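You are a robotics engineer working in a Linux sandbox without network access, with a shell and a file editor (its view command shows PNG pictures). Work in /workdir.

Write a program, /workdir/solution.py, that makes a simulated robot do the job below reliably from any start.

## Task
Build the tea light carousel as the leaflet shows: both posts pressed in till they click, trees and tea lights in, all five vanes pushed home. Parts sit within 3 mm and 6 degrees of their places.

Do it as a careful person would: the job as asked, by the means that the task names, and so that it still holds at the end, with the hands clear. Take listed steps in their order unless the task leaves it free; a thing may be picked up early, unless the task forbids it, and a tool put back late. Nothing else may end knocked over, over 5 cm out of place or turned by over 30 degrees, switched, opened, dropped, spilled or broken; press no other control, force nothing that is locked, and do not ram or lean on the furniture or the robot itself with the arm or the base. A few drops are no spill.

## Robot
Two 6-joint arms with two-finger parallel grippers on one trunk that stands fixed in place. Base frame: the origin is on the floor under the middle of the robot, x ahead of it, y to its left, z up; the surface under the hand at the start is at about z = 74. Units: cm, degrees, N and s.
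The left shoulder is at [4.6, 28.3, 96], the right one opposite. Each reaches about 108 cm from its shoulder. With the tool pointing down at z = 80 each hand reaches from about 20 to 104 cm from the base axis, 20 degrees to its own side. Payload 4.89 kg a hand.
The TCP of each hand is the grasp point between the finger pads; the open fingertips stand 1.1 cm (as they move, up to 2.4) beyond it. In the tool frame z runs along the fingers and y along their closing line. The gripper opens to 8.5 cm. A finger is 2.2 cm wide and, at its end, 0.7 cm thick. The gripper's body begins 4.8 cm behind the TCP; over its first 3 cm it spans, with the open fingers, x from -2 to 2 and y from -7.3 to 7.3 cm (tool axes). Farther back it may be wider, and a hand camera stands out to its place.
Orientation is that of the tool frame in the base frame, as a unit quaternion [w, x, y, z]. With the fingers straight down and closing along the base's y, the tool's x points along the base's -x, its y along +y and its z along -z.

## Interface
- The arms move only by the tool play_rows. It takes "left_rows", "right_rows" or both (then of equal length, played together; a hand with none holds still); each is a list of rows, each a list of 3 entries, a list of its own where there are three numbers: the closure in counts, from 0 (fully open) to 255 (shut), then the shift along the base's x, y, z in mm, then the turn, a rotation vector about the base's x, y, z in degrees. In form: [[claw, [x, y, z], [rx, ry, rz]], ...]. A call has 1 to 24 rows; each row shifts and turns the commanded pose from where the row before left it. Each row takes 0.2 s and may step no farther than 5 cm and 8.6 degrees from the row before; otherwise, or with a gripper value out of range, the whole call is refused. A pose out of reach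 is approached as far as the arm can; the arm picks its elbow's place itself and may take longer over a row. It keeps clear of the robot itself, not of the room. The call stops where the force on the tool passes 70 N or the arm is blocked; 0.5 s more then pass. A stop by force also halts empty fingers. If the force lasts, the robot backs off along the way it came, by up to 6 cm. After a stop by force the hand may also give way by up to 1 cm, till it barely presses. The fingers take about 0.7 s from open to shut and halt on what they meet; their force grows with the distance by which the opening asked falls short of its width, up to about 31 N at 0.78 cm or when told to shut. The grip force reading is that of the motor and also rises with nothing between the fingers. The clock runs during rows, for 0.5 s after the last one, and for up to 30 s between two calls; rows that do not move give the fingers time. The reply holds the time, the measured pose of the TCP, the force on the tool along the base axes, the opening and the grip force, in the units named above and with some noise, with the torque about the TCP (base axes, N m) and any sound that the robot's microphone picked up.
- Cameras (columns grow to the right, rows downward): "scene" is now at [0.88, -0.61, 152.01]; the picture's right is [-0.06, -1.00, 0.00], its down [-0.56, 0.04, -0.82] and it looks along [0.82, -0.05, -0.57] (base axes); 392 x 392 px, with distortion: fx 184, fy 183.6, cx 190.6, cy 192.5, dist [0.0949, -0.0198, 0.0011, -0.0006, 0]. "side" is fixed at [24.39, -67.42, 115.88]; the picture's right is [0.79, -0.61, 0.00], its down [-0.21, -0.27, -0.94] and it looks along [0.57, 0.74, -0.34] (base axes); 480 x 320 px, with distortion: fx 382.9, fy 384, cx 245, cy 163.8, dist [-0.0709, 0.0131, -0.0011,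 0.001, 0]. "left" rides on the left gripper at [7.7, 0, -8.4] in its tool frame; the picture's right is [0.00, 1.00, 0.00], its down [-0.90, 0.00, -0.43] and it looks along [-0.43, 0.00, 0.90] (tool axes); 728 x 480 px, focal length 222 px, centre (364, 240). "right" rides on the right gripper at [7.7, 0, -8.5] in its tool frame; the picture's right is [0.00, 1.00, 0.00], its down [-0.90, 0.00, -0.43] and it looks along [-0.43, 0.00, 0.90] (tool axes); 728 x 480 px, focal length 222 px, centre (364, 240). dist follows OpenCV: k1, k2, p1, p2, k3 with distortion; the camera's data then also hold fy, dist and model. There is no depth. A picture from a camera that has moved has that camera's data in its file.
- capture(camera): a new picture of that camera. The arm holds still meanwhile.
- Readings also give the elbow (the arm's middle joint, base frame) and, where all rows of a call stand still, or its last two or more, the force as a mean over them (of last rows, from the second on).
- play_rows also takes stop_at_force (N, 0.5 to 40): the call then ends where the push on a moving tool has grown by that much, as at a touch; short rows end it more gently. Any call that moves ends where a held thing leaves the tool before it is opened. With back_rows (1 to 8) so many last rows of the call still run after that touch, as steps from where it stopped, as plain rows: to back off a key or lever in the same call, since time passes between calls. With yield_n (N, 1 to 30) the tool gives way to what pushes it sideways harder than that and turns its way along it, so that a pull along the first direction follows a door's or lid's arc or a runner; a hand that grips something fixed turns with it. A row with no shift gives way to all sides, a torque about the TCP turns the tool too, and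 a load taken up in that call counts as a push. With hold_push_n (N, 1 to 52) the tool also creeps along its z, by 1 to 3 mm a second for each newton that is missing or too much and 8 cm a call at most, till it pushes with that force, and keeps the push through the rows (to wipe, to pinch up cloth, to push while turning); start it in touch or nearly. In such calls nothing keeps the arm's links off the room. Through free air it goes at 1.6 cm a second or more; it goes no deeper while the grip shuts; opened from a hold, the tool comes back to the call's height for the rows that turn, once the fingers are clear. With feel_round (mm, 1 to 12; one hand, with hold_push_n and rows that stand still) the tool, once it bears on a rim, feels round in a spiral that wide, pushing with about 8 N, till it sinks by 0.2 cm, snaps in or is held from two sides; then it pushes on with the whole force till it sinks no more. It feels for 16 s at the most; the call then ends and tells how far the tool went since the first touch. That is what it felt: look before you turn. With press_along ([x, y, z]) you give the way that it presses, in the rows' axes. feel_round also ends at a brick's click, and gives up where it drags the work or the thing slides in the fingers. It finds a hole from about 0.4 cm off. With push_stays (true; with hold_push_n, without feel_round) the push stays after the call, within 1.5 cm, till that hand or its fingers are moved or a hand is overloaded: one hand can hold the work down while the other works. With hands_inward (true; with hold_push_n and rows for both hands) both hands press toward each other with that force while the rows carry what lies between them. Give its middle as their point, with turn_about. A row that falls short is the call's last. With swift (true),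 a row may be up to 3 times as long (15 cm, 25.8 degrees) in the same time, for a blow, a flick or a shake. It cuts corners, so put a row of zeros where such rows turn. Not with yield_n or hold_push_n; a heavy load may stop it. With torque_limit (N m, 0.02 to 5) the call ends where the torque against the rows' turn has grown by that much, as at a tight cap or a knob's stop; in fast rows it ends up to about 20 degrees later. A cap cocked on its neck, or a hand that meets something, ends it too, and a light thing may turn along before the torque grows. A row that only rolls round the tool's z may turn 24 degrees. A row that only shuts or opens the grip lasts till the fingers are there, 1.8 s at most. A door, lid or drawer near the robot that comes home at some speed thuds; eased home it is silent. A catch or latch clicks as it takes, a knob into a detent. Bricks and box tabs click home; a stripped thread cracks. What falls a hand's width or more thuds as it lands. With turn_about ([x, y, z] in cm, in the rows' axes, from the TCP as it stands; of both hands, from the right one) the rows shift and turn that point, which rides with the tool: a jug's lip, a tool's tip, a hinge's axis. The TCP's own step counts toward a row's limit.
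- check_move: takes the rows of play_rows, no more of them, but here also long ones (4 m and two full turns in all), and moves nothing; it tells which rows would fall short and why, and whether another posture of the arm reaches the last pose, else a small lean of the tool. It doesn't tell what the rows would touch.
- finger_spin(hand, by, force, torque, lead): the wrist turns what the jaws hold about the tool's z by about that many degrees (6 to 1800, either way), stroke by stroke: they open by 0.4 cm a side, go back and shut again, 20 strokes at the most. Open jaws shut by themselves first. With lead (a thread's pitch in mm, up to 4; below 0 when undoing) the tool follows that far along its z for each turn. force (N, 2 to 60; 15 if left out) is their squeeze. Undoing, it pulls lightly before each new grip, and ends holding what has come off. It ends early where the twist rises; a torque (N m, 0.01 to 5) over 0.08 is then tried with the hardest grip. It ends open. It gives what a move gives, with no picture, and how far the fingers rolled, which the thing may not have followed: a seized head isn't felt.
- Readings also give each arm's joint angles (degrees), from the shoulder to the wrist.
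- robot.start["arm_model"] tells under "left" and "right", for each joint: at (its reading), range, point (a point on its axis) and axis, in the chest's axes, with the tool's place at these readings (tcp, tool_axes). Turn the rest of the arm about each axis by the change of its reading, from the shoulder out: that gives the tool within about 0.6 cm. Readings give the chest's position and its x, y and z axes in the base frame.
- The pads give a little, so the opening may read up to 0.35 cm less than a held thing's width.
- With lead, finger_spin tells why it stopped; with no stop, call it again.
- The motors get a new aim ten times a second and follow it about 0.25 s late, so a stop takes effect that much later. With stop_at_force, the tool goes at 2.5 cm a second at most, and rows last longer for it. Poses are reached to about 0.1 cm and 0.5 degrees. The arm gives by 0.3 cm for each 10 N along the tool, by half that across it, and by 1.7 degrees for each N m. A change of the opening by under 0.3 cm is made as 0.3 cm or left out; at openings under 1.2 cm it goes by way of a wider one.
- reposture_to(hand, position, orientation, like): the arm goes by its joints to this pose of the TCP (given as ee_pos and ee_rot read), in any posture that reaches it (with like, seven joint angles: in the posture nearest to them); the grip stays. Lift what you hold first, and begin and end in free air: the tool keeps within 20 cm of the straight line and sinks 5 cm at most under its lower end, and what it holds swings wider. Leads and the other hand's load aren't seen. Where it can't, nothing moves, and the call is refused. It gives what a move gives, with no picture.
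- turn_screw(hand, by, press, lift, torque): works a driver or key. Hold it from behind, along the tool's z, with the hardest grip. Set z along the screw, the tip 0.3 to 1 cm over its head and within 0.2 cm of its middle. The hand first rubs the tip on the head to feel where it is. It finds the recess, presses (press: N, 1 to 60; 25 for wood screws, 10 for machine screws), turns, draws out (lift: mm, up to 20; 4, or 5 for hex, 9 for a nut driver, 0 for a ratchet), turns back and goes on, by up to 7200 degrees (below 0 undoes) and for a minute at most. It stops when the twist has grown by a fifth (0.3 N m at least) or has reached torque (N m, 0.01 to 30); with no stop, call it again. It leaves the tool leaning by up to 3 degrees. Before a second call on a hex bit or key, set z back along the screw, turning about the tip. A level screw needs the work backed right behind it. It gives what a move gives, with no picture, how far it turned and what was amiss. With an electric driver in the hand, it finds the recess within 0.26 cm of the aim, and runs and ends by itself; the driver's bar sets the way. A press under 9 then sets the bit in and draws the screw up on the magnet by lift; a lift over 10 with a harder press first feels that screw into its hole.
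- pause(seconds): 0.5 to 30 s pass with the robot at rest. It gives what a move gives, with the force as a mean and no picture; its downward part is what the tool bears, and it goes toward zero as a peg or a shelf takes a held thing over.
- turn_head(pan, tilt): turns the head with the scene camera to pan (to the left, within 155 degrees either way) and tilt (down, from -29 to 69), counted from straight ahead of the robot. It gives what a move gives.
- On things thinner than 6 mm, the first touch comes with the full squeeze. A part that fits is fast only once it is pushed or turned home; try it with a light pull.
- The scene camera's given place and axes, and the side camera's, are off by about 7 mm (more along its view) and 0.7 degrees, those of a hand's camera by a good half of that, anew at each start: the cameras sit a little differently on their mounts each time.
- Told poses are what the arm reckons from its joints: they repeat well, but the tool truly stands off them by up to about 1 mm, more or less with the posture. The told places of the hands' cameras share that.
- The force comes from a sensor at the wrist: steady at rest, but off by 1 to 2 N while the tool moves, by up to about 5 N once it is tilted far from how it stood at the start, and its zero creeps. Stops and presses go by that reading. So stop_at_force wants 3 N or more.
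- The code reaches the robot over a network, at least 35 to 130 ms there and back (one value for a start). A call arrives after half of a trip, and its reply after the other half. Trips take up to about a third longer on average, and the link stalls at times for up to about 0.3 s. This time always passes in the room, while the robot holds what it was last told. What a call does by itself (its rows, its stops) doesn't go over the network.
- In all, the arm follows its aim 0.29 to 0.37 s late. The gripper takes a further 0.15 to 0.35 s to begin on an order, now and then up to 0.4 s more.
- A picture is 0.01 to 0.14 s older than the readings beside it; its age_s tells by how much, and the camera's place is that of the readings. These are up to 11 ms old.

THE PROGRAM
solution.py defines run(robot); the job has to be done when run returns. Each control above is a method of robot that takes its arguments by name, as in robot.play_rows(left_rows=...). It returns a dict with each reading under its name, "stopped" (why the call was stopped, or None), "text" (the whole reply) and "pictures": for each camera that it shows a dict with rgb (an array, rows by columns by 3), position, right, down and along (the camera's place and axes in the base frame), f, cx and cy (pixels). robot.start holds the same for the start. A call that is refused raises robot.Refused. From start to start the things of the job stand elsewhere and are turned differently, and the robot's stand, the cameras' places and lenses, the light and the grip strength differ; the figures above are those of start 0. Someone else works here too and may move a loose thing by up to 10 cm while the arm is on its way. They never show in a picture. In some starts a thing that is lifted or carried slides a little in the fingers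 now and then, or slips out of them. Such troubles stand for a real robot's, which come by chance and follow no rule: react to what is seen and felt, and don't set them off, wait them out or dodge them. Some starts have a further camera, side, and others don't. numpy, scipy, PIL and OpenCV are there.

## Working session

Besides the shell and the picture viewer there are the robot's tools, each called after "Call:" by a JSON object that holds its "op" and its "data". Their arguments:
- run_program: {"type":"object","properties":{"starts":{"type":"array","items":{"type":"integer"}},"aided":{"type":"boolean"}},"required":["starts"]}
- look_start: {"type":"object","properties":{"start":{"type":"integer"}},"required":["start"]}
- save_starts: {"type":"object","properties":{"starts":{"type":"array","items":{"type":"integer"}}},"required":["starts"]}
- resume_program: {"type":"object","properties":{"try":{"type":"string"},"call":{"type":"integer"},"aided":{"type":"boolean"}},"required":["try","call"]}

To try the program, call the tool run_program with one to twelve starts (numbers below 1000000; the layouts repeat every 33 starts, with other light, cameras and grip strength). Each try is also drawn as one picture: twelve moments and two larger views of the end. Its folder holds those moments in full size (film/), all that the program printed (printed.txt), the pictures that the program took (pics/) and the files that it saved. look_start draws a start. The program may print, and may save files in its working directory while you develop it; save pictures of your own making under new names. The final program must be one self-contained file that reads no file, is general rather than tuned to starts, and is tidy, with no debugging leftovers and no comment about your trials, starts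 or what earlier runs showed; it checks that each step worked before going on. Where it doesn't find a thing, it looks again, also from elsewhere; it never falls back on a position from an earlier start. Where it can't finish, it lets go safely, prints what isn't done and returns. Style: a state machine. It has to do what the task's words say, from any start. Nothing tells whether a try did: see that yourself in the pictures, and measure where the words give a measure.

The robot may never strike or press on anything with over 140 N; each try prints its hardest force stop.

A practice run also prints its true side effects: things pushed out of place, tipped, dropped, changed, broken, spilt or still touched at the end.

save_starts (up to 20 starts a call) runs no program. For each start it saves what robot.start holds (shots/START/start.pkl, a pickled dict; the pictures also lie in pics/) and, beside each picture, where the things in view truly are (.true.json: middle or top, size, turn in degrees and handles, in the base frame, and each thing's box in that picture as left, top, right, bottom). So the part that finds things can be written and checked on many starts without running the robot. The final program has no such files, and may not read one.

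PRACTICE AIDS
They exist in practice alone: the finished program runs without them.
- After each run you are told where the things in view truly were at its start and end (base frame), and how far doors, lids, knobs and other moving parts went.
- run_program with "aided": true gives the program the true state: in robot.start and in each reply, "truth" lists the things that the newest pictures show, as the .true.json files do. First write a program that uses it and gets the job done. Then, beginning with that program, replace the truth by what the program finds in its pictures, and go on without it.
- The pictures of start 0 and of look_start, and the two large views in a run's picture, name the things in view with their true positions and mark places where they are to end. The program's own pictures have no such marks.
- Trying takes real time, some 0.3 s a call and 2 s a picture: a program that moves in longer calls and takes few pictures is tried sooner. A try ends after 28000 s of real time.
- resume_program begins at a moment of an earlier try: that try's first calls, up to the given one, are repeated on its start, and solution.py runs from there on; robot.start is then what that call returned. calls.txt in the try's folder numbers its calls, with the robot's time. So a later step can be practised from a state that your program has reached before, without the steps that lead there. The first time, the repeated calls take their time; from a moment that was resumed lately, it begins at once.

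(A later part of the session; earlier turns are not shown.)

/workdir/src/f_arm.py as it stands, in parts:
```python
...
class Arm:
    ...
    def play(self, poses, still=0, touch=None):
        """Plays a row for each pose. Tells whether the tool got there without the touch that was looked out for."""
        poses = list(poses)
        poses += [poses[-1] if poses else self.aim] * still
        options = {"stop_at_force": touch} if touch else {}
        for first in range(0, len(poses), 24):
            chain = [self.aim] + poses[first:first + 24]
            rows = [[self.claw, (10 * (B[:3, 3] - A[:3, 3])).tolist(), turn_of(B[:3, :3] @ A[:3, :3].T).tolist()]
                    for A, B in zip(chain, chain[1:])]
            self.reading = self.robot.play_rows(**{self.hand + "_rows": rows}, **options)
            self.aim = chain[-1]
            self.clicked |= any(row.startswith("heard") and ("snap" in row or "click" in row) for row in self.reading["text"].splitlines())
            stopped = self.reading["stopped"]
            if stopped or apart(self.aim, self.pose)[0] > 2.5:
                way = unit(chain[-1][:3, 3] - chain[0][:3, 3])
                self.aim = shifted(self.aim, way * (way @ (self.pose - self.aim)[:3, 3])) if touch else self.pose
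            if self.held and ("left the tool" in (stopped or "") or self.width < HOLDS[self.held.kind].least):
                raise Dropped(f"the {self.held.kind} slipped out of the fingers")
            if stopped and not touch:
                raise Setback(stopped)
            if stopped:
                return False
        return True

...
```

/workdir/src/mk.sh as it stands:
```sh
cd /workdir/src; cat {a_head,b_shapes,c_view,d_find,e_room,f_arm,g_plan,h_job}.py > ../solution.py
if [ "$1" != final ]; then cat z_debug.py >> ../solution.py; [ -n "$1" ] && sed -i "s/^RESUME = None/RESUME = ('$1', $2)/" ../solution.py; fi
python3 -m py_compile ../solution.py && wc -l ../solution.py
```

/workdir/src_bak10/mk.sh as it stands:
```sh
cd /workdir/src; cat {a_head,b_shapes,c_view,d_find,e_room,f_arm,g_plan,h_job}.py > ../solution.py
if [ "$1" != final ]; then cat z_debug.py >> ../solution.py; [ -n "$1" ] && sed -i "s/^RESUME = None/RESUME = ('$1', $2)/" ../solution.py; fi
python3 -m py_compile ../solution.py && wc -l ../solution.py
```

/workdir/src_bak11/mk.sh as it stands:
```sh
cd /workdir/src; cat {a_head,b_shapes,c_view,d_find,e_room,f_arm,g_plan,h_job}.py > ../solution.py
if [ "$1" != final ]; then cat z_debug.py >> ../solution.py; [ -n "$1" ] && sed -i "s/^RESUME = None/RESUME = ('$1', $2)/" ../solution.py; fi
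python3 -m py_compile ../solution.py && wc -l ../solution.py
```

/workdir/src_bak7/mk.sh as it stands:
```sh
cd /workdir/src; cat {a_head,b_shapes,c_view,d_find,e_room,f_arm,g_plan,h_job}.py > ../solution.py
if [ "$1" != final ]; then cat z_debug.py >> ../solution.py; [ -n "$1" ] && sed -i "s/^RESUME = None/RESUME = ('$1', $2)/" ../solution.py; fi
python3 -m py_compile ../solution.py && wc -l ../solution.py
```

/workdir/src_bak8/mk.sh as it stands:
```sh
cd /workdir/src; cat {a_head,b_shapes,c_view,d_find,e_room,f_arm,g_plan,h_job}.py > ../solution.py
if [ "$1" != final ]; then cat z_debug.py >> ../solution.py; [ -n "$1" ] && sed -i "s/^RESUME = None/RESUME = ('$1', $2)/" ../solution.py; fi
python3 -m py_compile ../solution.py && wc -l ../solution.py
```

```bash
cd /workdir/runs; for d in 04[4-9]_* 05* 06*; do s=$(grep -h -o "[A-Z_]*: the [a-z]* slipped out" $d/printed.txt | sed 's/: the / /; s/ slipped out//' | tr '\n' ';'); [ -n "$s" ] && echo "$d $s => $(grep -o 'carousel is built\|too long\|not fitted.*' $d/printed.txt)"; done; echo; cat 04[4-9]_*/printed.txt 05*/printed.txt 06*/printed.txt | grep -o "[A-Z_]*: .*" | sort | uniq -c | sort -rn | head -50; ls -d 04[4-9]_* 05* 06* | wc -l
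```

```text
044_start0 TRANSPORT spindle; => carousel is built
047_start14 TRANSPORT light; => carousel is built
051_start26 PICK bridge;TRANSPORT vane; => carousel is built
056_start35 TRANSPORT light;TRANSPORT vane;TRANSPORT vane; => carousel is built
060_start141 TRANSPORT bridge;PICK bridge; => carousel is built

     15 TRANSPORT: there is no clear way for the tree
      7 PICK: the fingers met something on their way to the tree
      7 IDENTIFY: not found: bridge
      6 SHOVE: the vane cannot be gripped where it lies
      6 CHOOSE: no bridge was found
      5 IDENTIFY: the base was not found
      5 CHOOSE: there is no way to fit a vane
      5 ALIGN: the hub is not where it was
      4 SHOVE: the tree cannot be gripped where it lies
      4 FIND: the spindle is not where it was
      4 FIND: the bridge is not where it was
      4 CHOOSE: there is no way to fit a tree
      4 AIM: the hub is not where it was
      3 TRANSPORT: the vane slipped out of the fingers
      3 CHOOSE: no spindle was found
      2 TRANSPORT: the light slipped out of the fingers
      2 PICK: the spindle is no longer there
      2 PICK: the light is no longer there
      2 PICK: the fingers met something on their way to the spindle
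      2 PICK: the fingers did not close on the spindle as they should
      2 PICK: the bridge slipped out of the fingers
      2 INSERT: the vane does not go in
      2 INSERT: the light does not go in
      2 FIND: the tree is not where it was
      2 CHECK: the vane is not in its place
      1 TRANSPORT: there is no clear way for the vane
      1 TRANSPORT: the spindle slipped out of the fingers
      1 TRANSPORT: the bridge slipped out of the fingers
      1 PICK: stopped in row 2 (right hand): the held thing left the tool; the commanded pose is now the measured one
      1 INSERT: the turntable does not go in
      1 IDENTIFY: not found: vane
      1 IDENTIFY: not found: tree
      1 IDENTIFY: not found: hub, vane
      1 FIND: the vane is not where it was
      1 FIND: the light is not where it was
      1 FIND: the hub is not where it was
      1 CHOOSE: there is no way to fit a spindle
      1 CHOOSE: there is no way to fit a bridge
      1 CHOOSE: no hub was found
      1 CHECK: the tree is not in its place
      1 CHECK: the spindle is not in its place
      1 CHECK: the light is not in its place
      1 AIM: the spindle is not where it was
      1 : need at least one array to concatenate
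62
```

```bash
cd /workdir/src; cat a_head.py; sed -n 1,252p b_shapes.py
```

```text
from enum import Enum, auto
from functools import cached_property
from itertools import islice

import cv2
import numpy as np
from scipy import ndimage
from scipy.optimize import linear_sum_assignment
from scipy.spatial.transform import Rotation

UP = np.array([0.0, 0.0, 1.0])
HANDS = ("left", "right")


# --------------------------------------------------------------------------- geometry

def unit(v):
    v = np.asarray(v, float)
    return v / np.maximum(np.linalg.norm(v, axis=-1, keepdims=True), 1e-12)


def turn(rotvec_deg):
    """Rotation matrix of a rotation vector in degrees."""
    return cv2.Rodrigues(np.radians(np.asarray(rotvec_deg, float)))[0]


def turn_of(R):
    """Rotation vector, in degrees, of a rotation matrix."""
    return np.degrees(Rotation.from_matrix(R).as_rotvec())


def frame(R=None, p=(0.0, 0.0, 0.0)):
    T = np.eye(4)
    if R is not None:
        T[:3, :3] = R
    T[:3, 3] = p
    return T


def inverse(T):
    return np.linalg.inv(T)


def carry(T, points):
    return np.asarray(points, float) @ T[:3, :3].T + T[:3, 3]


def shifted(T, by):
    T = T.copy()
    T[..., :3, 3] += by
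    return T


def apart(A, B):
    """Distance and angle between two poses."""
    return np.linalg.norm(A[:3, 3] - B[:3, 3]), np.linalg.norm(turn_of(A[:3, :3] @ B[:3, :3].T))


def blend(A, B, share):
    R = turn(share * turn_of(B[:3, :3] @ A[:3, :3].T)) @ A[:3, :3]
    return frame(R, A[:3, 3] + share * (B[:3, 3] - A[:3, 3]))


def line(A, B, step, degrees=4.0):
    """Evenly spaced poses after A up to B."""
    distance, angle = apart(A, B)
    count = int(np.ceil(max(distance / step, angle / degrees, 1e-6)))
    return [blend(A, B, (i + 1) / count) for i in range(count)]


def yawed(deg, p=(0.0, 0.0, 0.0)):
    return frame(turn([0, 0, deg]), p)


def angle_between(a, b):
    return float(np.degrees(np.arccos(np.clip(unit(a) @ unit(b), -1, 1))))


def heading(v):
    return float(np.degrees(np.arctan2(v[1], v[0])))


def wrap(deg, period=360.0):
    return (deg + period / 2) % period - period / 2


def swing(a, b):
    """The shortest rotation that takes direction a to direction b."""
    axis = np.cross(unit(a), unit(b))
    if np.linalg.norm(axis) < 1e-9:
        axis = np.cross(a, [0.3, 0.5, 0.8])
    return turn(unit(axis) * angle_between(a, b))


def tool_turn(yaw, pitch, roll=0.0):
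    """Fingers down, leant forward by pitch toward yaw; at roll 0 the camera is underneath."""
    return turn([0, 0, yaw]) @ turn([0, -pitch, 0]) @ np.diag([-1.0, 1.0, -1.0]) @ turn([0, 0, roll])


# --------------------------------------------------------------------------- kinematics

class Kinematics:
    """Closed-form model of one arm in the posture family in which it starts.

    A posture is (swivel, shoulder, forearm, wrist pitch, wrist yaw, roll) in degrees.
    """

    def __init__(self, start, hand):
        model = start["arm_model"][hand]
        chest = frame(np.array(start["chest axes"]).T, start["chest position"])
        real = [i for i, axis in enumerate(model["axis"]) if np.any(axis)]
        points = carry(chest, np.array(model["point"])[real])
        axes = unit(np.array(model["axis"])[real] @ chest[:3, :3].T)
        tcp = carry(chest, model["tcp"])
        across = unit(axes[1] * [1, 1, 0])
        flat = points - np.outer(points @ across, across)
        wrist = points[4] + axes[4] * ((points[5] - points[4]) @ axes[4])
        self.shoulder = np.array([points[0, 0], points[0, 1], points[1, 2]])
        self.upper = np.linalg.norm(flat[2] - flat[1])
        self.fore = np.linalg.norm(flat[3] - flat[2])
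        self.link = np.linalg.norm(wrist - across * (wrist @ across) - flat[3])
        self.offset = (wrist - self.shoulder) @ across
        self.tool = np.linalg.norm(tcp - wrist)

    def solve(self, T):
        """Postures for tool poses T (..., 4, 4), and by how many cm each lies within reach."""
        z, x = T[..., :3, 2], T[..., :3, 0]
        wrist = T[..., :3, 3] - self.tool * z - self.shoulder
        rho = np.maximum(np.hypot(wrist[..., 0], wrist[..., 1]), 15.0)
        swivel = np.arctan2(wrist[..., 1], wrist[..., 0]) - np.arcsin(self.offset / rho)
        out = np.stack([np.cos(swivel), np.sin(swivel), 0 * swivel], -1)
        across = np.cross(UP, out)
        link = unit(np.cross(z, across))
        end = wrist - self.link * link
        r, h = np.sum(end * out, -1), end[..., 2]
        span = np.hypot(r, h)
        a, b = self.upper, self.fore
        rise = np.arctan2(h, r)
        upper = rise + np.arccos(np.clip((a * a + span ** 2 - b * b) / (2 * a * span), -1, 1))
        fore = rise - np.arccos(np.clip((b * b + span ** 2 - a * a) / (2 * b * span), -1, 1))
        pitch = np.arctan2(link[..., 2], np.sum(link * out, -1))
        lean = np.arcsin(np.clip(np.sum(z * across, -1), -1, 1))
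        roll = np.arctan2(np.sum(np.cross(-link, x) * z, -1), np.sum(-link * x, -1))
        q = np.degrees(np.stack([swivel, upper, fore, pitch, lean, roll], -1))
        bend, from_forearm = q[..., 3] - q[..., 2], q[..., 4] * np.sign(self.offset)
        limits = np.minimum.reduce([3 * (174.5 - np.abs(q[..., 5])), 54 + from_forearm, 72 - from_forearm, 155 - bend, bend + 55])
        return q, np.minimum.reduce([a + b - 0.1 - span, span - 32, limits / 4])

    def place(self, q):
        """Tool poses and the points (elbow, forearm end, wrist elbow, wrist) of postures q (..., 6)."""
        swivel, upper, fore, pitch, lean, roll = np.moveaxis(np.radians(q), -1, 0)[..., None]
        out = np.concatenate([np.cos(swivel), np.sin(swivel), 0 * swivel], -1)
        across = np.cross(UP, out)
        elbow = self.shoulder + self.upper * (np.cos(upper) * out + np.sin(upper) * UP)
        end = elbow + self.fore * (np.cos(fore) * out + np.sin(fore) * UP)
        link = np.cos(pitch) * out + np.sin(pitch) * UP
        corner = end + self.offset * across
        wrist = corner + self.link * link
        z = np.cos(lean) * np.cross(across, link) + np.sin(lean) * across
        x = -np.cos(roll) * link - np.sin(roll) * np.cross(z, link)
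        T = np.zeros(np.shape(q)[:-1] + (4, 4))
        T[..., :3, :] = np.stack([x, np.cross(z, x), z, wrist + self.tool * z], -1)
        T[..., 3, 3] = 1
        return T, np.stack([elbow, end, corner, wrist], -2)


# --------------------------------------------------------------------------- shapes

OUTLINE, CREASE, HOLE, PAINT = range(4)
WOOD, WHITE, RED, GREEN, YELLOW, BROWN, BLUE, DULL, UNSEEN = range(9)


class Shape:
    """A rigid thing: edges that a camera can find, solids that hide them, and blocks to keep clear of.

    Each edge sample holds its point, tangent, the normals of its two faces, the way out of the
    material, and its kind.
    """

    def __init__(self, spacing, is_round=False):
        self.spacing, self.is_round = spacing, is_round
        self.edges = np.zeros((0, 16))
        self.cones = []
        self.lathes = []
        self.prisms = []
        self.blocks = np.zeros((0, 7))
        self.reach = 0.0

    def add(self, points, tangents, normal_a, normal_b, outward, kind):
        columns = np.broadcast_arrays(points, unit(tangents), normal_a, normal_b, unit(outward))
        self.edges = np.vstack([self.edges, np.hstack(columns + (np.full((len(points), 1), kind),))])
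        self.reach = max(self.reach, 2 * np.linalg.norm(points, axis=1).max())

    def ring(self, centre, radius, normal_a, normal_b, kind):
        """A level circle; the normals are given as (radial, up)."""
        phi = np.linspace(0, 2 * np.pi, max(24, int(2 * np.pi * radius / self.spacing)), endpoint=False)
        out = np.stack([np.cos(phi), np.sin(phi), 0 * phi], 1)
        a, b = (n[0] * out + n[1] * UP for n in (normal_a, normal_b))
        self.add(np.asarray(centre) + radius * out, np.cross(UP, out), a, b, -out if kind == HOLE else a + b, kind)
        return self

    def hole(self, centre, radius, facing=1):
        return self.ring(centre, radius, (0, facing), (0, facing), HOLE)

    def line(self, a, b, normal_a, normal_b, outward, kind):
        a, b = np.asarray(a, float), np.asarray(b, float)
        count = max(1, int(round(np.linalg.norm(b - a) / self.spacing)))
        self.add(a + np.outer((np.arange(count) + 0.5) / count, b - a), b - a, normal_a, normal_b, outward, kind)
        return self

    def lathe(self, profile, at=(0.0, 0.0), creases=(), plain=()):
        """A turned solid with the given (radius, height) profile, listed from the bottom up."""
        profile = np.array([(0, profile[0][1])] + list(profile) + [(0, profile[-1][1])], float)
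        steps = np.diff(profile, axis=0)
        normals = unit(np.stack([steps[:, 1], -steps[:, 0]], 1))
        for i, (radius, z) in enumerate(profile[1:-1]):
            convex = steps[i, 0] * steps[i + 1, 1] - steps[i, 1] * steps[i + 1, 0] > 0
            if radius > 0.1 and i not in plain and (convex or i in creases):
                self.ring((*at, z), radius, normals[i], normals[i + 1], CREASE if i in creases else OUTLINE)
        for a, b, normal in zip(profile[:-1], profile[1:], normals):
            if b[1] - a[1] > 0.15:
                count = max(1, int(round(np.linalg.norm(b - a) / self.spacing)))
                for s in (np.arange(count) + 0.5) / count:
                    self.cones.append((*at, *(a + s * (b - a)), *normal))
        self.lathes.append((np.array(at), profile[1:-1, 1] + 1e-6 * np.arange(len(profile) - 2), profile[1:-1, 0]))
        self.reach = max(self.reach, 2 * (np.linalg.norm(profile, axis=1).max() + np.linalg.norm(at)))
        return self

    def prism(self, corners, bottom, top, top_kind=OUTLINE):
        """An upright solid over a polygon that is listed counter-clockwise."""
        corners = np.array(corners, float)
        for a, b in zip(corners, np.roll(corners, -1, 0)):
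            side = unit([b[1] - a[1], a[0] - b[0], 0])
            self.line((*a, top), (*b, top), side, UP, side + UP, top_kind)
            self.line((*a, bottom), (*b, bottom), side, -UP, side - UP, OUTLINE)
        self.prisms.append((corners, bottom, top))
        return self

    def block(self, bottom, top, radius=0.0, half=(0.0, 0.0), at=(0.0, 0.0)):
        """An upright box with rounded corners; with no half sizes, a cylinder."""
        self.blocks = np.vstack([self.blocks, [*at, (bottom + top) / 2, *half, (top - bottom) / 2, radius]])
        return self

    def distance(self, points):
        """Signed distance of points from the blocks."""
        gap = np.abs(points[..., None, :] - self.blocks[:, :3]) - self.blocks[:, 3:6]
        side = np.hypot(np.maximum(gap[..., 0], 0), np.maximum(gap[..., 1], 0)) - self.blocks[:, 6]
        side += np.minimum(np.maximum(gap[..., 0], gap[..., 1]), 0)
        outside = np.hypot(np.maximum(side, 0), np.maximum(gap[..., 2], 0))
        return (outside + np.minimum(np.maximum(side, gap[..., 2]), 0)).min(-1)

    @cached_property
    def balls(self):
        """Balls (x, y, z, radius) that together stand for the blocks."""
        balls = []
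        for x, y, z, hx, hy, hz, radius in self.blocks:
            r = min(max(radius, min(hx, hy)), hz, 1.0)
            spans = [np.linspace(-h, h, 1 + int(np.ceil(2 * h / 0.9))) for h in np.maximum([hx + radius - r, hy + radius - r, hz - r], 0)]
            if radius > r:
                phi = np.linspace(0, 2 * np.pi, int(6 * radius) + 4, endpoint=False)
                spots = [(k * (radius - r) * np.cos(a), k * (radius - r) * np.sin(a)) for a in phi for k in (1, 0.5)[:1 + (radius > 2.2)]]
            else:
                spots = [(a, b) for a in spans[0] for b in spans[1]]
            balls += [(x + a, y + b, z + c, r) for a, b in spots for c in spans[2]]
        return np.array(balls)

    def contains(self, points, skin=0.03):
        x, y, z = np.moveaxis(points, -1, 0)
        inside = np.zeros(x.shape, bool)
        for at, heights, radii in self.lathes:
            level = (z > heights[0] + skin) & (z < heights[-1] - skin)
            inside[level] |= np.hypot(x[level] - at[0], y[level] - at[1]) < np.interp(z[level], heights, radii) - skin
        for corners, bottom, top in self.prisms:
            level = (z > bottom + skin) & (z < top - skin)
            u, v = x[level], y[level]
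            odd = np.zeros(u.shape, bool)
            for a, b in zip(corners, np.roll(corners, -1, 0)):
                if a[1] != b[1]:
                    odd ^= ((a[1] > v) != (b[1] > v)) & (u < a[0] + (v - a[1]) * (b[0] - a[0]) / (b[1] - a[1]))
            inside[level] |= odd
        return inside

    def seen_from(self, eye):
        """Points, tangents, outward directions and kinds of the edges in sight of eye."""
        e = self.edges
        sight = unit(eye - e[:, :3])
        a, b, kind = np.sum(e[:, 6:9] * sight, 1), np.sum(e[:, 9:12] * sight, 1), e[:, 15]
        contour = (a > 0) != (b > 0)
        keep = np.where(kind >= HOLE, a > np.where(kind == HOLE, 0.42, 0.08), contour | ((kind == CREASE) & (np.minimum(a, b) > 0)))
        found = [np.column_stack([e[:, :6], e[:, 12:15], np.where(contour & (kind == CREASE), OUTLINE, kind)])[keep]]
        if self.cones:
            x, y, radius, z, n_out, n_up = np.array(self.cones).T
            cosine = (radius - n_up * (eye[2] - z) / n_out) / np.maximum(np.hypot(eye[0] - x, eye[1] - y), 1e-6)
            for sign in (-1, 1):
                phi = np.arctan2(eye[1] - y, eye[0] - x) + sign * np.arccos(np.clip(cosine, -1, 1))
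                c, s = np.cos(phi), np.sin(phi)
                found.append(np.column_stack([x + radius * c, y + radius * s, z, -n_up * c, -n_up * s, n_out,
                                              n_out * c, n_out * s, n_up, 0 * z + OUTLINE])[np.abs(cosine) < 0.95])
        found = np.vstack(found)
        steps = 0.12 * 1.12 ** np.arange(44)
        rays = found[:, None, :3] + steps[steps < self.reach, None] * unit(eye - found[:, :3])[:, None]
        found = found[~self.contains(rays).any(1)]
        return found[:, :3], found[:, 3:6], found[:, 6:9], found[:, 9].astype(int)


# Sizes of the kit, in cm. A part's origin lies on its axis, at its lowest point unless noted.
MAT_HALF = np.array([16.0, 36.0])
BOARD_RIM = 1.0            # bare wood round the mat
MAT_RISE = 0.87            # the board's mat above the table
RACK_RISE = 1.35           # the brown racks above the mat
BASE_RISE = 2.0            # the base's top above the mat
POST_SPAN, CUP_SPAN, TREE_SPAN = 7.2, 6.9, 2.9
BEARING_TOP, CUP_FLOOR, CUP_RIM = 1.0, 0.15, 0.4
PIN, DISC, BOSS = 0.9, 0.77, 2.27
TREE_PEG, POST_PEG, POST_SHOULDER, POST_LENGTH = 0.7, 1.2, 12.2, 13.4
BRIDGE_THICKNESS = 1.0
SPINDLE_LENGTH, SPINDLE_FOOT = 15.0, 1.81
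HUB_RADIUS, HUB_HEIGHT, HUB_BORE = 2.6, 2.0, 1.3
SLOT_HEIGHT, SLOT_SLANT, SLOT_DEPTH = 1.0, 30.0, 1.33
VANE_LENGTH, TAB = 8.2, 1.45
VANE_SAG = frame(turn([0, 2.2, -3.0]), (0, 0.04, 0.03))    # how a vane hangs in the play of its slot


def base_shape():
    """Origin in the middle of the top face; x runs through the cups and y through the post holes."""
    shape = Shape(0.08).lathe([(0.89, 0), (0.89, BEARING_TOP)], creases=(1,)).hole((0, 0, BEARING_TOP), 0.3)
    shape.block(-BASE_RISE, 0, 9.3).block(0, BEARING_TOP, 0.9)
    for sign in (-1, 1):
        shape.spacing = 0.08
        shape.hole((0, sign * POST_SPAN, 0), 0.485)
        shape.spacing = 0.4
        shape.lathe([(2.09, 0), (2.09, CUP_RIM)], at=(sign * CUP_SPAN, 0)).block(0, CUP_RIM, 2.1, at=(sign * CUP_SPAN, 0))
    return shape


def turntable_shape():
    """Origin in the middle of the disc's underside; x runs through the trees' holes."""
    shape = Shape(0.2).lathe([(0.25, -PIN), (0.25, 0), (4.19, 0), (4.19, DISC - 0.06), (4.13, DISC)], plain=(0,))
    shape.spacing = 0.1
    shape.lathe([(1.075, DISC), (1.075, BOSS)], creases=(0, 1)).hole((0, 0, BOSS), 0.5)
    shape.hole((TREE_SPAN, 0, DISC), 0.385).hole((-TREE_SPAN, 0, DISC), 0.385)
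    return shape.block(-PIN, 0, 0.25).block(0, DISC, 4.2).block(DISC, BOSS, 1.08)


def tree_shape():
    shape = Shape(0.1, True).lathe([(0.35, 0), (0.35, TREE_PEG), (1.08, TREE_PEG), (1.08, 1.63), (0.82, 1.92), (0.95, 2.07),
                                    (0.78, 3.0), (0.62, 3.25), (0.67, 3.4), (0.56, 3.95), (0.03, 5.19)])
    return shape.block(0, TREE_PEG, 0.35).block(TREE_PEG, 2.4, 1.08).block(2.4, 4.0, 0.85).block(4.0, 5.2, 0.5)


def light_shape():
    """The cup mirrors its surroundings, so only its rim and the wax are looked for."""
    shape = Shape(0.12, True).ring((0, 0, 1.5), 1.9, (0, 1), (0, 1), PAINT)
    return shape.block(0, 1.55, 1.9).block(1.55, 2.2, 0.1)


def post_shape():
    shape = Shape(0.15, True).lathe([(0.35, 0), (0.45, 0.12), (0.45, POST_PEG), (0.87, POST_PEG), (0.87, 2.05), (0.6, 2.5),
                                     (0.69, 2.8), (0.69, 11.2), (0.6, 11.4), (0.78, 11.9), (0.78, POST_SHOULDER),
                                     (0.47, POST_SHOULDER), (0.47, 13.1), (0.3, POST_LENGTH)])
    return shape.block(0, POST_LENGTH, 0.47).block(POST_PEG, 2.4, 0.88).block(2.4, POST_SHOULDER, 0.76)


def bridge_shape():
    """x runs along the bar."""
    shape = Shape(0.2).prism([(-8.7, -1.3), (8.7, -1.3), (8.7, 1.3), (-8.7, 1.3)], 0, BRIDGE_THICKNESS)
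    shape.spacing = 0.08
    for x, radius in ((-POST_SPAN, 0.5), (0, 0.58), (POST_SPAN, 0.5)):
        shape.hole((x, 0, BRIDGE_THICKNESS), radius)
    return shape.block(0, BRIDGE_THICKNESS, half=(8.7, 1.3))


def spindle_shape():
    top = SPINDLE_LENGTH
    return Shape(0.15, True).lathe([(0.38, 0), (0.48, 0.12), (0.48, top - 0.12), (0.38, top)]).block(0, top, 0.5)


END_FOR_END = frame(turn([180, 0, 0]), SPINDLE_LENGTH * UP)


def slot_frame(index):
    """A slot's mouth in the hub's frame: x points outward and z is the normal of the vane that it takes."""
    return yawed(72 * index) @ frame(turn([SLOT_SLANT, 0, 0]), (HUB_RADIUS, 0, SLOT_HEIGHT))


def hub_shape():
    r, h = HUB_RADIUS, HUB_HEIGHT
    shape = Shape(0.16).lathe([(r - 0.09, 0), (r, 0.09), (r, h - 0.09), (r - 0.09, h)]).block(0, h, r)
    corners = np.array([(-0.62, -0.16), (0.62, -0.16), (0.62, 0.16), (-0.62, 0.16)])
    for index in range(5):
        slot = slot_frame(index)
        for a, b in zip(corners, np.roll(corners, -1, 0)):
            count = int(np.linalg.norm(b - a) / 0.07)
            flat = a + np.outer((np.arange(count) + 0.5) / count, b - a)
            points = carry(slot, np.column_stack([0 * flat[:, 0], flat]))
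            points -= np.outer(r - np.sqrt(2 * r * r - np.sum(points[:, :2] ** 2, 1)), slot[:3, 0])
            normal = unit(points * [1, 1, 0])
            inward = slot[:3, :3] @ [0, a[1] - b[1], b[0] - a[0]]
            shape.add(points, np.gradient(points, axis=0), normal, normal, inward, HOLE)
    return shape


def vane_shape():
    """Origin in the middle of the tab's end; x runs along the blade."""
    half = [(0, 0.47), (0.2, 0.6), (TAB, 0.6), (TAB, 0.93), (TAB + 0.25, 1.18), (4.47, 1.8), (7.95, 1.79), (VANE_LENGTH, 1.59)]
    shape = Shape(0.12).prism([(x, -y) for x, y in half] + half[::-1], -0.15, 0.15)
    shape.line((6.6, -1.5, 0.15), (6.6, 1.5, 0.15), UP, UP, (1, 0, 0), PAINT)
    shape.block(-0.15, 0.15, half=(0.75, 0.6), at=(0.75, 0)).block(-0.15, 0.15, half=(0.75, 1.4), at=(2.2, 0))
    return shape.block(-0.15, 0.15, half=(2.62, 1.8), at=(5.58, 0))


SHAPES = {"board": Shape(1.0).block(-MAT_RISE, 0, half=MAT_HALF + BOARD_RIM),
          "base": base_shape(), "turntable": turntable_shape(), "tree": tree_shape(), "light": light_shape(),
          "post": post_shape(), "bridge": bridge_shape(), "spindle": spindle_shape(), "hub": hub_shape(),
          "vane": vane_shape()}
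```

```bash
cd /workdir/src; cat c_view.py d_find.py
```

```text
# --------------------------------------------------------------------------- pictures and fitting

MOUNT = frame(turn([0, -25.5, 0]) @ turn([0, 0, 90]), (7.68, -0.01, -8.39))
MAT_COLOUR = np.log([90.0, 120.0, 165.0])


def log_colours(rgb):
    return np.log(cv2.GaussianBlur(rgb.astype(np.float32), (0, 0), 0.7) + 6)


def bluish(logs):
    return (logs[..., 2] - logs[..., 0] > 0.3) & (logs[..., 2] - logs[..., 1] > 0.08)


class Eye:
    """What is known about one hand's camera: its pose in the tool frame and its colour cast."""

    def __init__(self):
        self.mount = MOUNT.copy()
        self.cast = np.zeros(3)

    def balance(self, views):
        """Takes the colour cast from the blue mat."""
        logs = np.array([log_colours(view.rgb)[::3, ::3] for view in views]).reshape(-1, 3)
        mat = logs[bluish(logs) & (logs[:, 2] > 4.3)]
        if len(mat) > 500:
            self.cast = np.median(mat, 0) - MAT_COLOUR


class View:
    """One picture of a hand camera."""

    def __init__(self, picture, eye, width):
        axes = np.column_stack([picture[axis] for axis in ("right", "down", "along")])
        camera = frame(Rotation.from_matrix(axes).as_matrix(), picture["position"])
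        self.eye, self.tool, self.width = eye, camera @ inverse(MOUNT), width
        self.f, self.centre = picture["f"], np.array([picture["cx"], picture["cy"]]) - 0.5
        self.rgb = picture["rgb"].astype(np.float32)

    @cached_property
    def paints(self):
        """Each pixel's colour class."""
        red, green, blue = np.moveaxis(log_colours(self.rgb) - self.eye.cast, -1, 0)
        a, b = red - green, blue - green
        rules = {BLUE: (b - a > 0.36) & (b > 0.14),
                 GREEN: (a < -0.17) & (b < -0.04),
                 RED: (a > 0.22) & (b > -0.35 * a),
                 YELLOW: (b < -0.3) & (b < -0.12 - 2.3 * a),
                 BROWN: (a > 0.11 - 0.5 * b) & (a > 0.13),
                 WOOD: (b - a < -0.055) & (green > 4.1),
                 WHITE: green > 4.9}
        paints = np.select(list(rules.values()), list(rules), DULL).astype(np.uint8)
        rows, columns = np.mgrid[0:paints.shape[0]:4, 0:paints.shape[1]:4] + 1.5
        far = self.pose[:3, 3] + 30 * self.rays(np.column_stack([columns.ravel(), rows.ravel()]))
        hidden = ~self.shows(far).reshape(rows.shape)
        paints[np.kron(hidden, np.ones((4, 4), bool))[:paints.shape[0], :paints.shape[1]]] = UNSEEN
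        return paints

    def overlook(self, board, things):
        """Blanks out the board's wooden rim and some known things, so that they don't pass for the spindle."""
        rows, columns = np.nonzero(self.paints == WOOD)
        spots = self.at_height(np.column_stack([columns, rows]), board.pose[2, 3])
        known = np.abs(np.max(np.abs(carry(inverse(board.pose), spots)[:, :2]) - MAT_HALF, 1) - 0.75) < 1.3
        for thing in things:
            known |= thing.clearance(self.at_height(np.column_stack([columns, rows]), thing.middle[2])) < 1.0
        self.paints[rows[known], columns[known]] = UNSEEN

    @property
    def pose(self):
        return self.tool @ self.eye.mount

    def project(self, points):
        local = carry(inverse(self.pose), points)
        return self.centre + self.f * local[..., :2] / np.maximum(local[..., 2:], 1e-3)

    def rays(self, pixels):
        flat = (np.asarray(pixels, float) - self.centre) / self.f
        return unit(np.concatenate([flat, np.ones_like(flat[..., :1])], -1) @ self.pose[:3, :3].T)

    def at_height(self, pixels, z):
        rays, origin = self.rays(pixels), self.pose[:3, 3]
        return origin + rays * ((z - origin[2]) / np.minimum(rays[..., 2:], -1e-3))

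    def frames(self, pixels, border=3):
        size = np.array(self.rgb.shape[1::-1])
        return np.all((pixels >= border) & (pixels < size - border), -1)

    def shows(self, points):
        """Which points lie in the picture and are not behind the fingers."""
        hidden = behind_gripper(self.eye.mount[:3, 3], carry(inverse(self.tool), points), self.width)
        return self.frames(self.project(points)) & ~hidden

    def colours(self, pixels):
        pixels = pixels.astype(np.float32)
        return cv2.remap(self.rgb, pixels[..., 0], pixels[..., 1], cv2.INTER_CUBIC, borderMode=cv2.BORDER_REPLICATE)


class Match:
    """The picture's edges that lie across the edges of a posed shape."""

    def __init__(self, shape, pose, view, span, others=()):
        self.view = view
        points, tangents, outward, kinds = shape.seen_from(carry(inverse(pose), view.pose[:3, 3]))
        world = carry(pose, points)
        pixels = view.project(world)
        along = view.project(carry(pose, points + 0.01 * tangents)) - pixels
        keep = view.shows(world) & (np.linalg.norm(along, axis=1) > 0.02)
        for other in others:
            keep[keep] = ~other.hides(view.pose[:3, 3], world[keep])
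        self.points, self.kinds, pixels, along = points[keep], kinds[keep], pixels[keep], unit(along[keep])
        self.count = len(pixels)
        if not self.count:
            return
        across = along[:, ::-1] * [1, -1]
        out = view.project(carry(pose, self.points + 0.01 * outward[keep])) - pixels
        self.across = across * np.where(np.sum(across * out, 1) < 0, -1, 1)[:, None]
        self.pixels = pixels
        offsets = np.arange(-round(2 * span) - 5, round(2 * span) + 6) * 0.5
        line = pixels[:, None] + offsets[None, :, None] * self.across[:, None]
        profile = np.maximum(sum(view.colours(line + s * along[:, None]) for s in (-0.8, 0.0, 0.8)) / 3, 0)
        slope = np.linalg.norm(ndimage.gaussian_filter1d(profile, 1.0, axis=1, order=1), axis=2)
        before, here, after = slope[:, 4:-6], slope[:, 5:-5], slope[:, 6:-4]
        peak = (here > before) & (here >= after)
        self.offsets = offsets[5:-5] + 0.25 * (before - after) / np.minimum(before - 2 * here + after, -1e-6) * peak
        inner, outer = (profile[:, :-10] + profile[:, 2:-8]) / 2, (profile[:, 8:-2] + profile[:, 10:]) / 2
        light_in, light_out = inner.sum(2) + 40, outer.sum(2) + 40
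        tint = np.linalg.norm((inner + 13) / light_in[..., None] - (outer + 13) / light_out[..., None], axis=2)
        step = np.log(light_out / light_in)
        kind = self.kinds[:, None]
        strength = np.where(kind == HOLE, 1.6 * np.maximum(-step, 0) + 2 * tint * (step < 0),
                            6 * tint + np.where(kind == CREASE, 1.2, 0.5) * np.abs(step))
        sharp = np.clip(here / (0.1 * np.linalg.norm(outer - inner, axis=2) + 1), 0, 1) ** 2
        self.strength = peak * sharp * np.tanh(strength) ** 2 * view.frames(line[:, 5:-5], 1)

    def residuals(self, pose, sigma):
        """For each sample: how far its likeliest edge lies, the weight of that, and the sample in camera axes."""
        world = carry(pose, self.points)
        gaps = self.offsets - np.sum((self.view.project(world) - self.pixels) * self.across, 1)[:, None]
        likely = self.strength * np.exp(-0.5 * (gaps / sigma) ** 2)
        best = likely.argmax(1)[:, None]
        weight = np.take_along_axis(likely, best, 1)[:, 0]
        local = carry(inverse(self.view.pose), world)
        slope = np.column_stack([self.across, -np.sum(self.across * local[:, :2], 1) / local[:, 2]])
        return np.take_along_axis(gaps, best, 1)[:, 0], weight / (weight + 0.08), local, slope * self.view.f / local[:, 2:]


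class Thing:
    """A shape at a pose."""

    def __init__(self, kind, pose):
        self.kind, self.pose, self.shape = kind, pose, SHAPES[kind]
        low = (self.shape.blocks[:, :3] - self.shape.blocks[:, 3:6] - self.shape.blocks[:, 6:] * [1, 1, 0]).min(0)
        high = (self.shape.blocks[:, :3] + self.shape.blocks[:, 3:6] + self.shape.blocks[:, 6:] * [1, 1, 0]).max(0)
        self.centre, self.half = (low + high) / 2, (high - low) / 2

    @property
    def middle(self):
        return carry(self.pose, self.centre)

    @property
    def tilt(self):
        return angle_between(self.pose[:3, 2], UP)

    def clearance(self, points, radii=0.0, cap=4.0):
        """Distance of balls from this thing, up to cap."""
        local = carry(inverse(self.pose), points)
        radii = np.broadcast_to(radii, local.shape[:-1])
        near = (np.abs(local - self.centre) - self.half).max(-1) < cap + radii
        gaps = np.full(near.shape, cap)
        gaps[near] = np.minimum(self.shape.distance(local[near]) - radii[near], cap)
        return gaps

    def hides(self, eye, points):
        """Which points this thing hides from eye."""
        sight = unit(eye - points)
        radius = np.linalg.norm(self.half)
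        depth = np.sum((self.middle - points) * sight, 1)
        hidden = (np.linalg.norm(self.middle - points - depth[:, None] * sight, axis=1) < radius) & (depth > -radius)
        steps = np.maximum(depth[hidden, None] + np.arange(-radius, radius, 0.2), 0.15)
        rays = points[hidden, None] + steps[..., None] * sight[hidden, None]
        hidden[hidden] = (self.clearance(rays, cap=0.2) < 0.02).any(1)
        return hidden


class Group:
    """Things that are fitted as one shape; their poses are given in the group's frame."""

    is_round = False

    def __init__(self, members):
        self.members = members

    def seen_from(self, eye):
        found = []
        for thing in self.members:
            points, tangents, outward, kinds = thing.shape.seen_from(carry(inverse(thing.pose), eye))
            points, R = carry(thing.pose, points), thing.pose[:3, :3]
            keep = np.ones(len(points), bool)
            for other in self.members:
                if other is not thing:
                    keep[keep] = ~other.hides(eye, points[keep])
            found.append((points[keep], tangents[keep] @ R.T, outward[keep] @ R.T, kinds[keep]))
        return [np.concatenate(column) for column in zip(*found)]


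FINE = (2.0, 1.3, 0.9, 0.7)
WIDE = (6.0, 4.0, 3.0) + FINE
PIXEL_NOISE = 1.5


def nudged(pose, step):
    """The pose shifted by step[:3] and turned about its origin by step[3:]."""
    return frame(turn(step[3:6]) @ pose[:3, :3], pose[:3, 3] + step[:3])


def leeway(shift, tilt, spin=None, axes=None):
    """How far a pose may be off, in cm and degrees along the given axes, as an information matrix."""
    sigmas = np.concatenate([np.broadcast_to(shift, 3), np.broadcast_to(tilt, 2), [np.max(tilt) if spin is None else spin]])
    both = np.kron(np.eye(2), np.eye(3) if axes is None else axes[:3, :3])
    return both @ np.diag(sigmas ** -2.0) @ both.T


def equations(match, pose, sigma):
    """Weighted pixel gaps, and their slopes by the pose and by the camera's mount."""
    gaps, weights, local, slope = match.residuals(pose, sigma)
    root = np.sqrt(weights) / max(PIXEL_NOISE, sigma)
    world = slope @ match.view.pose[:3, :3].T
    by_pose = np.hstack([world, np.radians(np.cross(match.points @ pose[:3, :3].T, world))])
    by_mount = -np.hstack([slope, np.radians(np.cross(local, slope))])
    return gaps * root, by_pose * root[:, None], by_mount * root[:, None]


def fit(shape, guess, views, prior, sigmas=FINE, others=(), start=None):
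    """The pose near guess at which the shape's edges best meet those in the views, and the share that does."""
    pose = guess if start is None else start
    if shape.is_round:    # its turn about its own axis cannot be seen
        prior = prior + leeway(np.inf, np.inf, 0.1, guess)
    for sigma in sigmas:
        matches = [m for m in (Match(shape, pose, view, 2.5 * sigma + 1, others) for view in views) if m.count]
        if not matches:
            return pose, 0.0
        for _ in range(3):
            off = np.concatenate([guess[:3, 3] - pose[:3, 3], turn_of(guess[:3, :3] @ pose[:3, :3].T)])
            normal, pull = prior.copy(), prior @ off
            for match in matches:
                gaps, slopes, _ = equations(match, pose, sigma)
                normal += slopes.T @ slopes
                pull += slopes.T @ gaps
            pose = nudged(pose, np.linalg.solve(normal, pull))
    weights = np.concatenate([match.residuals(pose, 0.7)[1] for match in matches])
    return pose, float(weights.sum() / max(len(weights), 25))


def fit_mount(eye, things, views):
    """Finds the camera's mount, together with the poses of level things, from views with different turns."""
    first, guesses = eye.mount.copy(), [thing.pose for thing in things]
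    size = 6 * (len(things) + 1)
    for sigma in (7.0, 5.0, 4.0, 3.0, 2.0, 1.5, 1.0, 0.8):
        matches = [(i, Match(thing.shape, thing.pose, view, 2.5 * sigma + 1)) for i, thing in enumerate(things) for view in views]
        for _ in range(3):
            normal, pull = np.zeros((size, size)), np.zeros(size)
            back = inverse(eye.mount) @ first
            offs = [np.concatenate([back[:3, 3], turn_of(back[:3, :3])])]
            offs += [np.concatenate([g[:3, 3] - t.pose[:3, 3], turn_of(g[:3, :3] @ t.pose[:3, :3].T)]) for g, t in zip(guesses, things)]
            for k, off in enumerate(offs):
                prior = leeway(1.0, 0.03, 3.0) if k else leeway(0.6, 0.6)
                normal[6 * k:6 * k + 6, 6 * k:6 * k + 6] = prior
                pull[6 * k:6 * k + 6] = prior @ off
            for i, match in matches:
                if match.count:
                    gaps, by_pose, by_mount = equations(match, things[i].pose, sigma)
                    slopes = np.zeros((len(gaps), size))
                    slopes[:, :6], slopes[:, 6 * i + 6:6 * i + 12] = by_mount, by_pose
                    normal += slopes.T @ slopes
                    pull += slopes.T @ gaps
            step = np.linalg.solve(normal, pull).reshape(-1, 6)
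            eye.mount = eye.mount @ frame(turn(step[0, 3:]), step[0, :3])
            for thing, change in zip(things, step[1:]):
                thing.pose = nudged(thing.pose, change)
    return min(np.mean(match.residuals(things[0].pose, 0.7)[1]) if match.count else 0.0 for i, match in matches if i == 0)



# --------------------------------------------------------------------------- finding things

def circle(radius, z, count, at=(0.0, 0.0)):
    phi = np.linspace(0, 2 * np.pi, count, endpoint=False)
    return [(at[0] + radius * np.cos(a), at[1] + radius * np.sin(a), z) for a in phi]


def lattice(xs, ys, zs):
    return [(x, y, z) for x in xs for y in ys for z in zs]


def leanings(tilts, step):
    """Turns that lean an upright thing by each tilt toward all sides, about step degrees apart."""
    return [turn([0, 0, yaw]) @ turn([0, tilt, 0]) for tilt in tilts
            for yaw in np.linspace(0, 360, max(1, round(360 / step * np.sin(np.radians(tilt)))), endpoint=False)]


def attitudes(yaws, pitches, rolls):
    return [turn([0, 0, yaw]) @ turn([0, pitch, 0]) @ turn([roll, 0, 0]) for yaw in yaws for pitch in pitches for roll in rolls]


class Pattern:
    """How a part shows in colour: groups of points on it and beside it, and the ways in which it may lie."""

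    def __init__(self, anchor, turns, on, beside):
        self.anchor, self.turns, self.key = np.array(anchor, float), np.array(turns), on[0][0]
        groups = [(c, p, 1 / len(on)) for c, p in on] + [(c, p, -0.8 / len(beside)) for c, p in beside]
        self.points = np.vstack([points for _, points, _ in groups])
        self.colours = np.concatenate([[colour] * len(points) for colour, points, _ in groups])
        self.weights = np.concatenate([[share / len(points)] * len(points) for _, points, share in groups])
        self.coloured = self.points[self.weights > 0]


PATTERNS = {
    "base": Pattern((0, 0, 0.6), attitudes(range(0, 180, 4), [0], [0]),
                    [(YELLOW, circle(0.5, 0.6, 4) + circle(1.5, 0.2, 8, (CUP_SPAN, 0)) + circle(1.5, 0.2, 8, (-CUP_SPAN, 0))),
                     (WOOD, circle(3.0, 0, 8) + circle(2.8, 0, 8, (0, 5.5)) + circle(2.8, 0, 8, (0, -5.5)))],
                    [(WOOD, circle(10.0, 0, 20)), (YELLOW, circle(2.7, 0.2, 8, (CUP_SPAN, 0)) + circle(2.7, 0.2, 8, (-CUP_SPAN, 0)))]),
    "turntable": Pattern((2.0, 0, 0.6), attitudes(range(0, 360, 90), [-12, 0, 12], [-12, 0, 12]),
                         [(WHITE, circle(2.0, 0.6, 6) + circle(3.7, 0.6, 14))],
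                         [(WHITE, circle(4.8, 0.6, 16) + circle(0.6, 2.0, 4))]),
    "tree": Pattern((0, 0, 2.0), leanings([0, 20, 40, 60, 80, 98], 12),
                    [(GREEN, circle(0.7, 1.1, 6) + circle(0.4, 2.2, 4) + lattice([0], [0], [1.0, 3.0, 3.6, 4.2]))],
                    [(GREEN, circle(1.6, 1.2, 6) + circle(1.3, 2.9, 6) + circle(0.9, 4.3, 6) + circle(0.7, 0.1, 6))]),
    "light": Pattern((0, 0, 1.5), leanings([0, 14, 28], 14),
                     [(YELLOW, circle(0.7, 1.5, 4) + circle(1.4, 1.5, 10))], [(YELLOW, circle(2.3, 1.5, 12))]),
    "post": Pattern((0, 0, 6.7), leanings([0, 6, 14, 25, 40, 55, 65, 73, 81, 89], 7),
                    [(RED, lattice([0], [0], np.linspace(1.6, 11.8, 12)))],
                    [(RED, [p for z in (3, 6.7, 10.4) for p in circle(1.3, z, 4)] + lattice([0], [0], [0.2, 0.7, 12.7, 13.2]))]),
    "spindle": Pattern((0, 0, 7.5), leanings([0, 5, 11, 20, 35, 50, 62, 70, 77, 84, 90], 6),
                       [(WOOD, lattice([0], [0], np.linspace(0.6, 14.6, 12)))],
                       [(WOOD, [p for z in (2.5, 7.5, 12.5) for p in circle(1.1, z, 4)] + lattice([0], [0], [-0.9, -0.5, 15.5, 15.9]))]),
    "bridge": Pattern((3.6, 0, 0.7), attitudes(range(0, 180, 5), [-14, -7, 0, 7, 14], [-22, 0, 22]),
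                      [(WOOD, lattice([-8.2, -5.5, -3.5, -1.5, 1.5, 3.5, 5.5, 8.2], [-0.85, 0.85], [0.7]))],
                      [(WOOD, lattice([-7, -3.5, 0, 3.5, 7], [-1.9, 1.9], [0.9]) + lattice([-9.3, 9.3], [-0.8, 0, 0.8], [0.9]))]),
    "hub": Pattern((0, 0, 1.7), leanings([0, 14, 28], 14),
                   [(WOOD, circle(1.0, 1.7, 4) + circle(2.1, 1.7, 10))],
                   [(WOOD, circle(3.2, 1.8, 14) + circle(2.1, 3.0, 6))]),
    "vane": Pattern((7.4, 0, 0), attitudes(range(0, 360, 10), [-30, -15, 0, 15, 30], [-30, 0, 30]),
                    [(RED, lattice([7.0, 7.8], [-1.3, 0, 1.3], [0])),
                     (WOOD, lattice([4.5, 6.0], [-1.3, 1.3], [0]) + lattice([2.2], [-0.8, 0.8], [0]) + [(0.6, 0, 0)])],
                    [(RED, lattice([6.0, 8.8], [-1.2, 1.2], [0]) + lattice([7.4], [-2.4, 2.4], [0])),
                     (WOOD, lattice([3.0, 5.5], [-2.3, 2.3], [0]) + lattice([0.6], [-1.2, 1.2], [0]))]),
}


class Votes:
    """For each cell of a box of space: the share of the views within some distance that see each colour there."""

    STEP = 0.4

    def __init__(self, views, low, high, within):
        self.low = np.asarray(low, float)
        x, y, z = np.ix_(*(np.arange(a, b, self.STEP, dtype=np.float32) for a, b in zip(low, high)))
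        counts = np.zeros((UNSEEN, x.size, y.size, z.size), np.uint8)
        for view in views:
            u, v, w = ((row[0] * x + row[3]) + row[1] * y + row[2] * z for row in inverse(view.pose)[:3].astype(np.float32))
            near = (u * u + v * v + w * w < within ** 2) & (w > 1)
            scale = np.float32(view.f) / np.maximum(w, 1)
            u, v = (scale * a + np.float32(c) for a, c in zip((u, v), view.centre))
            paints = cv2.remap(view.paints, u.reshape(x.size, -1), v.reshape(x.size, -1), cv2.INTER_NEAREST, borderValue=UNSEEN)
            paints = np.where(near, paints.reshape(w.shape), UNSEEN)
            for colour in range(UNSEEN):
                counts[colour] += paints == colour
        self.seen = counts.sum(0, dtype=np.uint8)
        self.shares = counts / np.maximum(self.seen, 2).astype(np.float32)

    def places(self, cells):
        return self.low + self.STEP * np.stack(np.unravel_index(cells, self.seen.shape), -1)

    def level(self, z):
        """The shares of the layer of cells at height z."""
        return self.shares[..., int(round((z - self.low[2]) / self.STEP))]

    def search(self, kind):
        """Yields poses for the places that match the kind's pattern, the best first."""
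        pattern, shares = PATTERNS[kind], self.shares.ravel()
        strides = np.array(self.seen.strides) // self.seen.itemsize
        cells = np.flatnonzero(self.shares[pattern.key] > 0.55)
        best, which = np.zeros(len(cells)), np.zeros(len(cells), int)
        gate = np.flatnonzero(pattern.weights > 0)[[0, -1]]
        for index, R in enumerate(pattern.turns):
            offsets = np.round((pattern.points - pattern.anchor) @ R.T / self.STEP).astype(int) @ strides
            offsets += pattern.colours * self.seen.size
            hopeful = np.flatnonzero(shares.take(cells[:, None] + offsets[gate], mode="clip").sum(1) > 0.7)
            scores = shares.take(cells[hopeful, None] + offsets, mode="clip") @ pattern.weights
            better = scores > best[hopeful]
            best[hopeful[better]], which[hopeful[better]] = scores[better], index
        turns = pattern.turns[which]
        origins = self.places(cells) - turns @ pattern.anchor
        middles = origins + turns @ pattern.coloured.mean(0)
        while best.max(initial=0) > 0.25:
            i = best.argmax()
            yield frame(turns[i], origins[i])
            best[np.linalg.norm(middles - middles[i], axis=1) < 1.9] = 0


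LYING_TILT = {"tree": 99.0, "post": 90.0, "spindle": 90.0}
SLID = [frame(None, z * UP) for z in (0, -1, 1, -2, 2)]
LOOKALIKES = {"turntable": [yawed(spin) for spin in range(0, 180, 20)], "hub": [yawed(spin) for spin in range(0, 72, 12)],
              "post": SLID + [frame(turn([180, 0, 0]), POST_LENGTH * UP)], "spindle": SLID}
GLIMPSED, RECOGNISED, CERTAIN = 0.28, 0.45, 0.62


def likely_poses(kind, pose):
    """The pose itself, and those that the part's colours can be mistaken for."""
    middle, axis = PATTERNS[kind].coloured.mean(0), pose[:3, 2]
    tilt = angle_between(axis, UP)
    axes = [UP] if tilt > 4 else []
    if kind in LYING_TILT and tilt > 15:
        axes += [turn([0, 0, heading(axis) + side]) @ turn([0, LYING_TILT[kind], 0]) @ UP for side in (0, -25, 25, 180)]
    turns = [swing(axis, other) @ pose[:3, :3] for other in axes]
    return [pose] + [frame(R, carry(pose, middle) - R @ middle) for R in turns]


def best_fit(shape, guesses, views, prior, sigmas, others):
    return max((fit(shape, guess, views, prior, sigmas, others) for guess in guesses), key=lambda result: result[1])


def settle(kind, rough, views, others):
    """Fits a roughly known part to the views; gives its pose and the share of its edges that are seen there."""
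    pose, support = best_fit(SHAPES[kind], likely_poses(kind, rough), views, leeway(0.7, 12.0), WIDE, others)
    if kind in LOOKALIKES and support > 0.3:
        guesses = [pose @ change for change in LOOKALIKES[kind]]
        return best_fit(SHAPES[kind], guesses, views, leeway((0.1, 0.1, 0.5), 2.0, 10.0, pose), WIDE[2:], others)
    return pose, support
```

```bash
cd /workdir/src; bash mk.sh final; python3 - <<'EOF'
import ast,re,collections
src=open('/workdir/solution.py').read(); t=ast.parse(src)
uses=collections.Counter()
for n in ast.walk(t):
    if isinstance(n,ast.Name) and isinstance(n.ctx,ast.Load): uses[n.id]+=1
    if isinstance(n,ast.Attribute) and isinstance(n.ctx,ast.Load): uses[n.attr]+=1
states={m.lower() for m in re.findall(r'(\w+) = auto\(\)',src)}
for n in ast.walk(t):
    if isinstance(n,(ast.FunctionDef,ast.ClassDef)) and not uses[n.name] and n.name not in states and not n.name.startswith('__'): print('def',n.name)
    if isinstance(n,ast.Name) and isinstance(n.ctx,ast.Store) and not uses[n.id] and n.id!='_': print('name',n.id,n.lineno)
    if isinstance(n,ast.Attribute) and isinstance(n.ctx,ast.Store) and not uses[n.attr]: print('attr',n.attr,n.lineno)
    if isinstance(n,ast.FunctionDef):
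        loads={m.id for m in ast.walk(n) if isinstance(m,ast.Name) and isinstance(m.ctx,ast.Load)}
        for a in n.args.args:
            if a.arg not in loads and a.arg!='self': print('arg',n.name,a.arg)
        for m in ast.walk(n):
            if isinstance(m,ast.Name) and isinstance(m.ctx,ast.Store) and m.id not in loads and m.id!='_': print('local',n.name,m.id)
print(max(len(l) for l in src.split('\n')), sum(len(l)>140 for l in src.split('\n')))
EOF
```

```text
2451 ../solution.py
local pick pose
153 8
```

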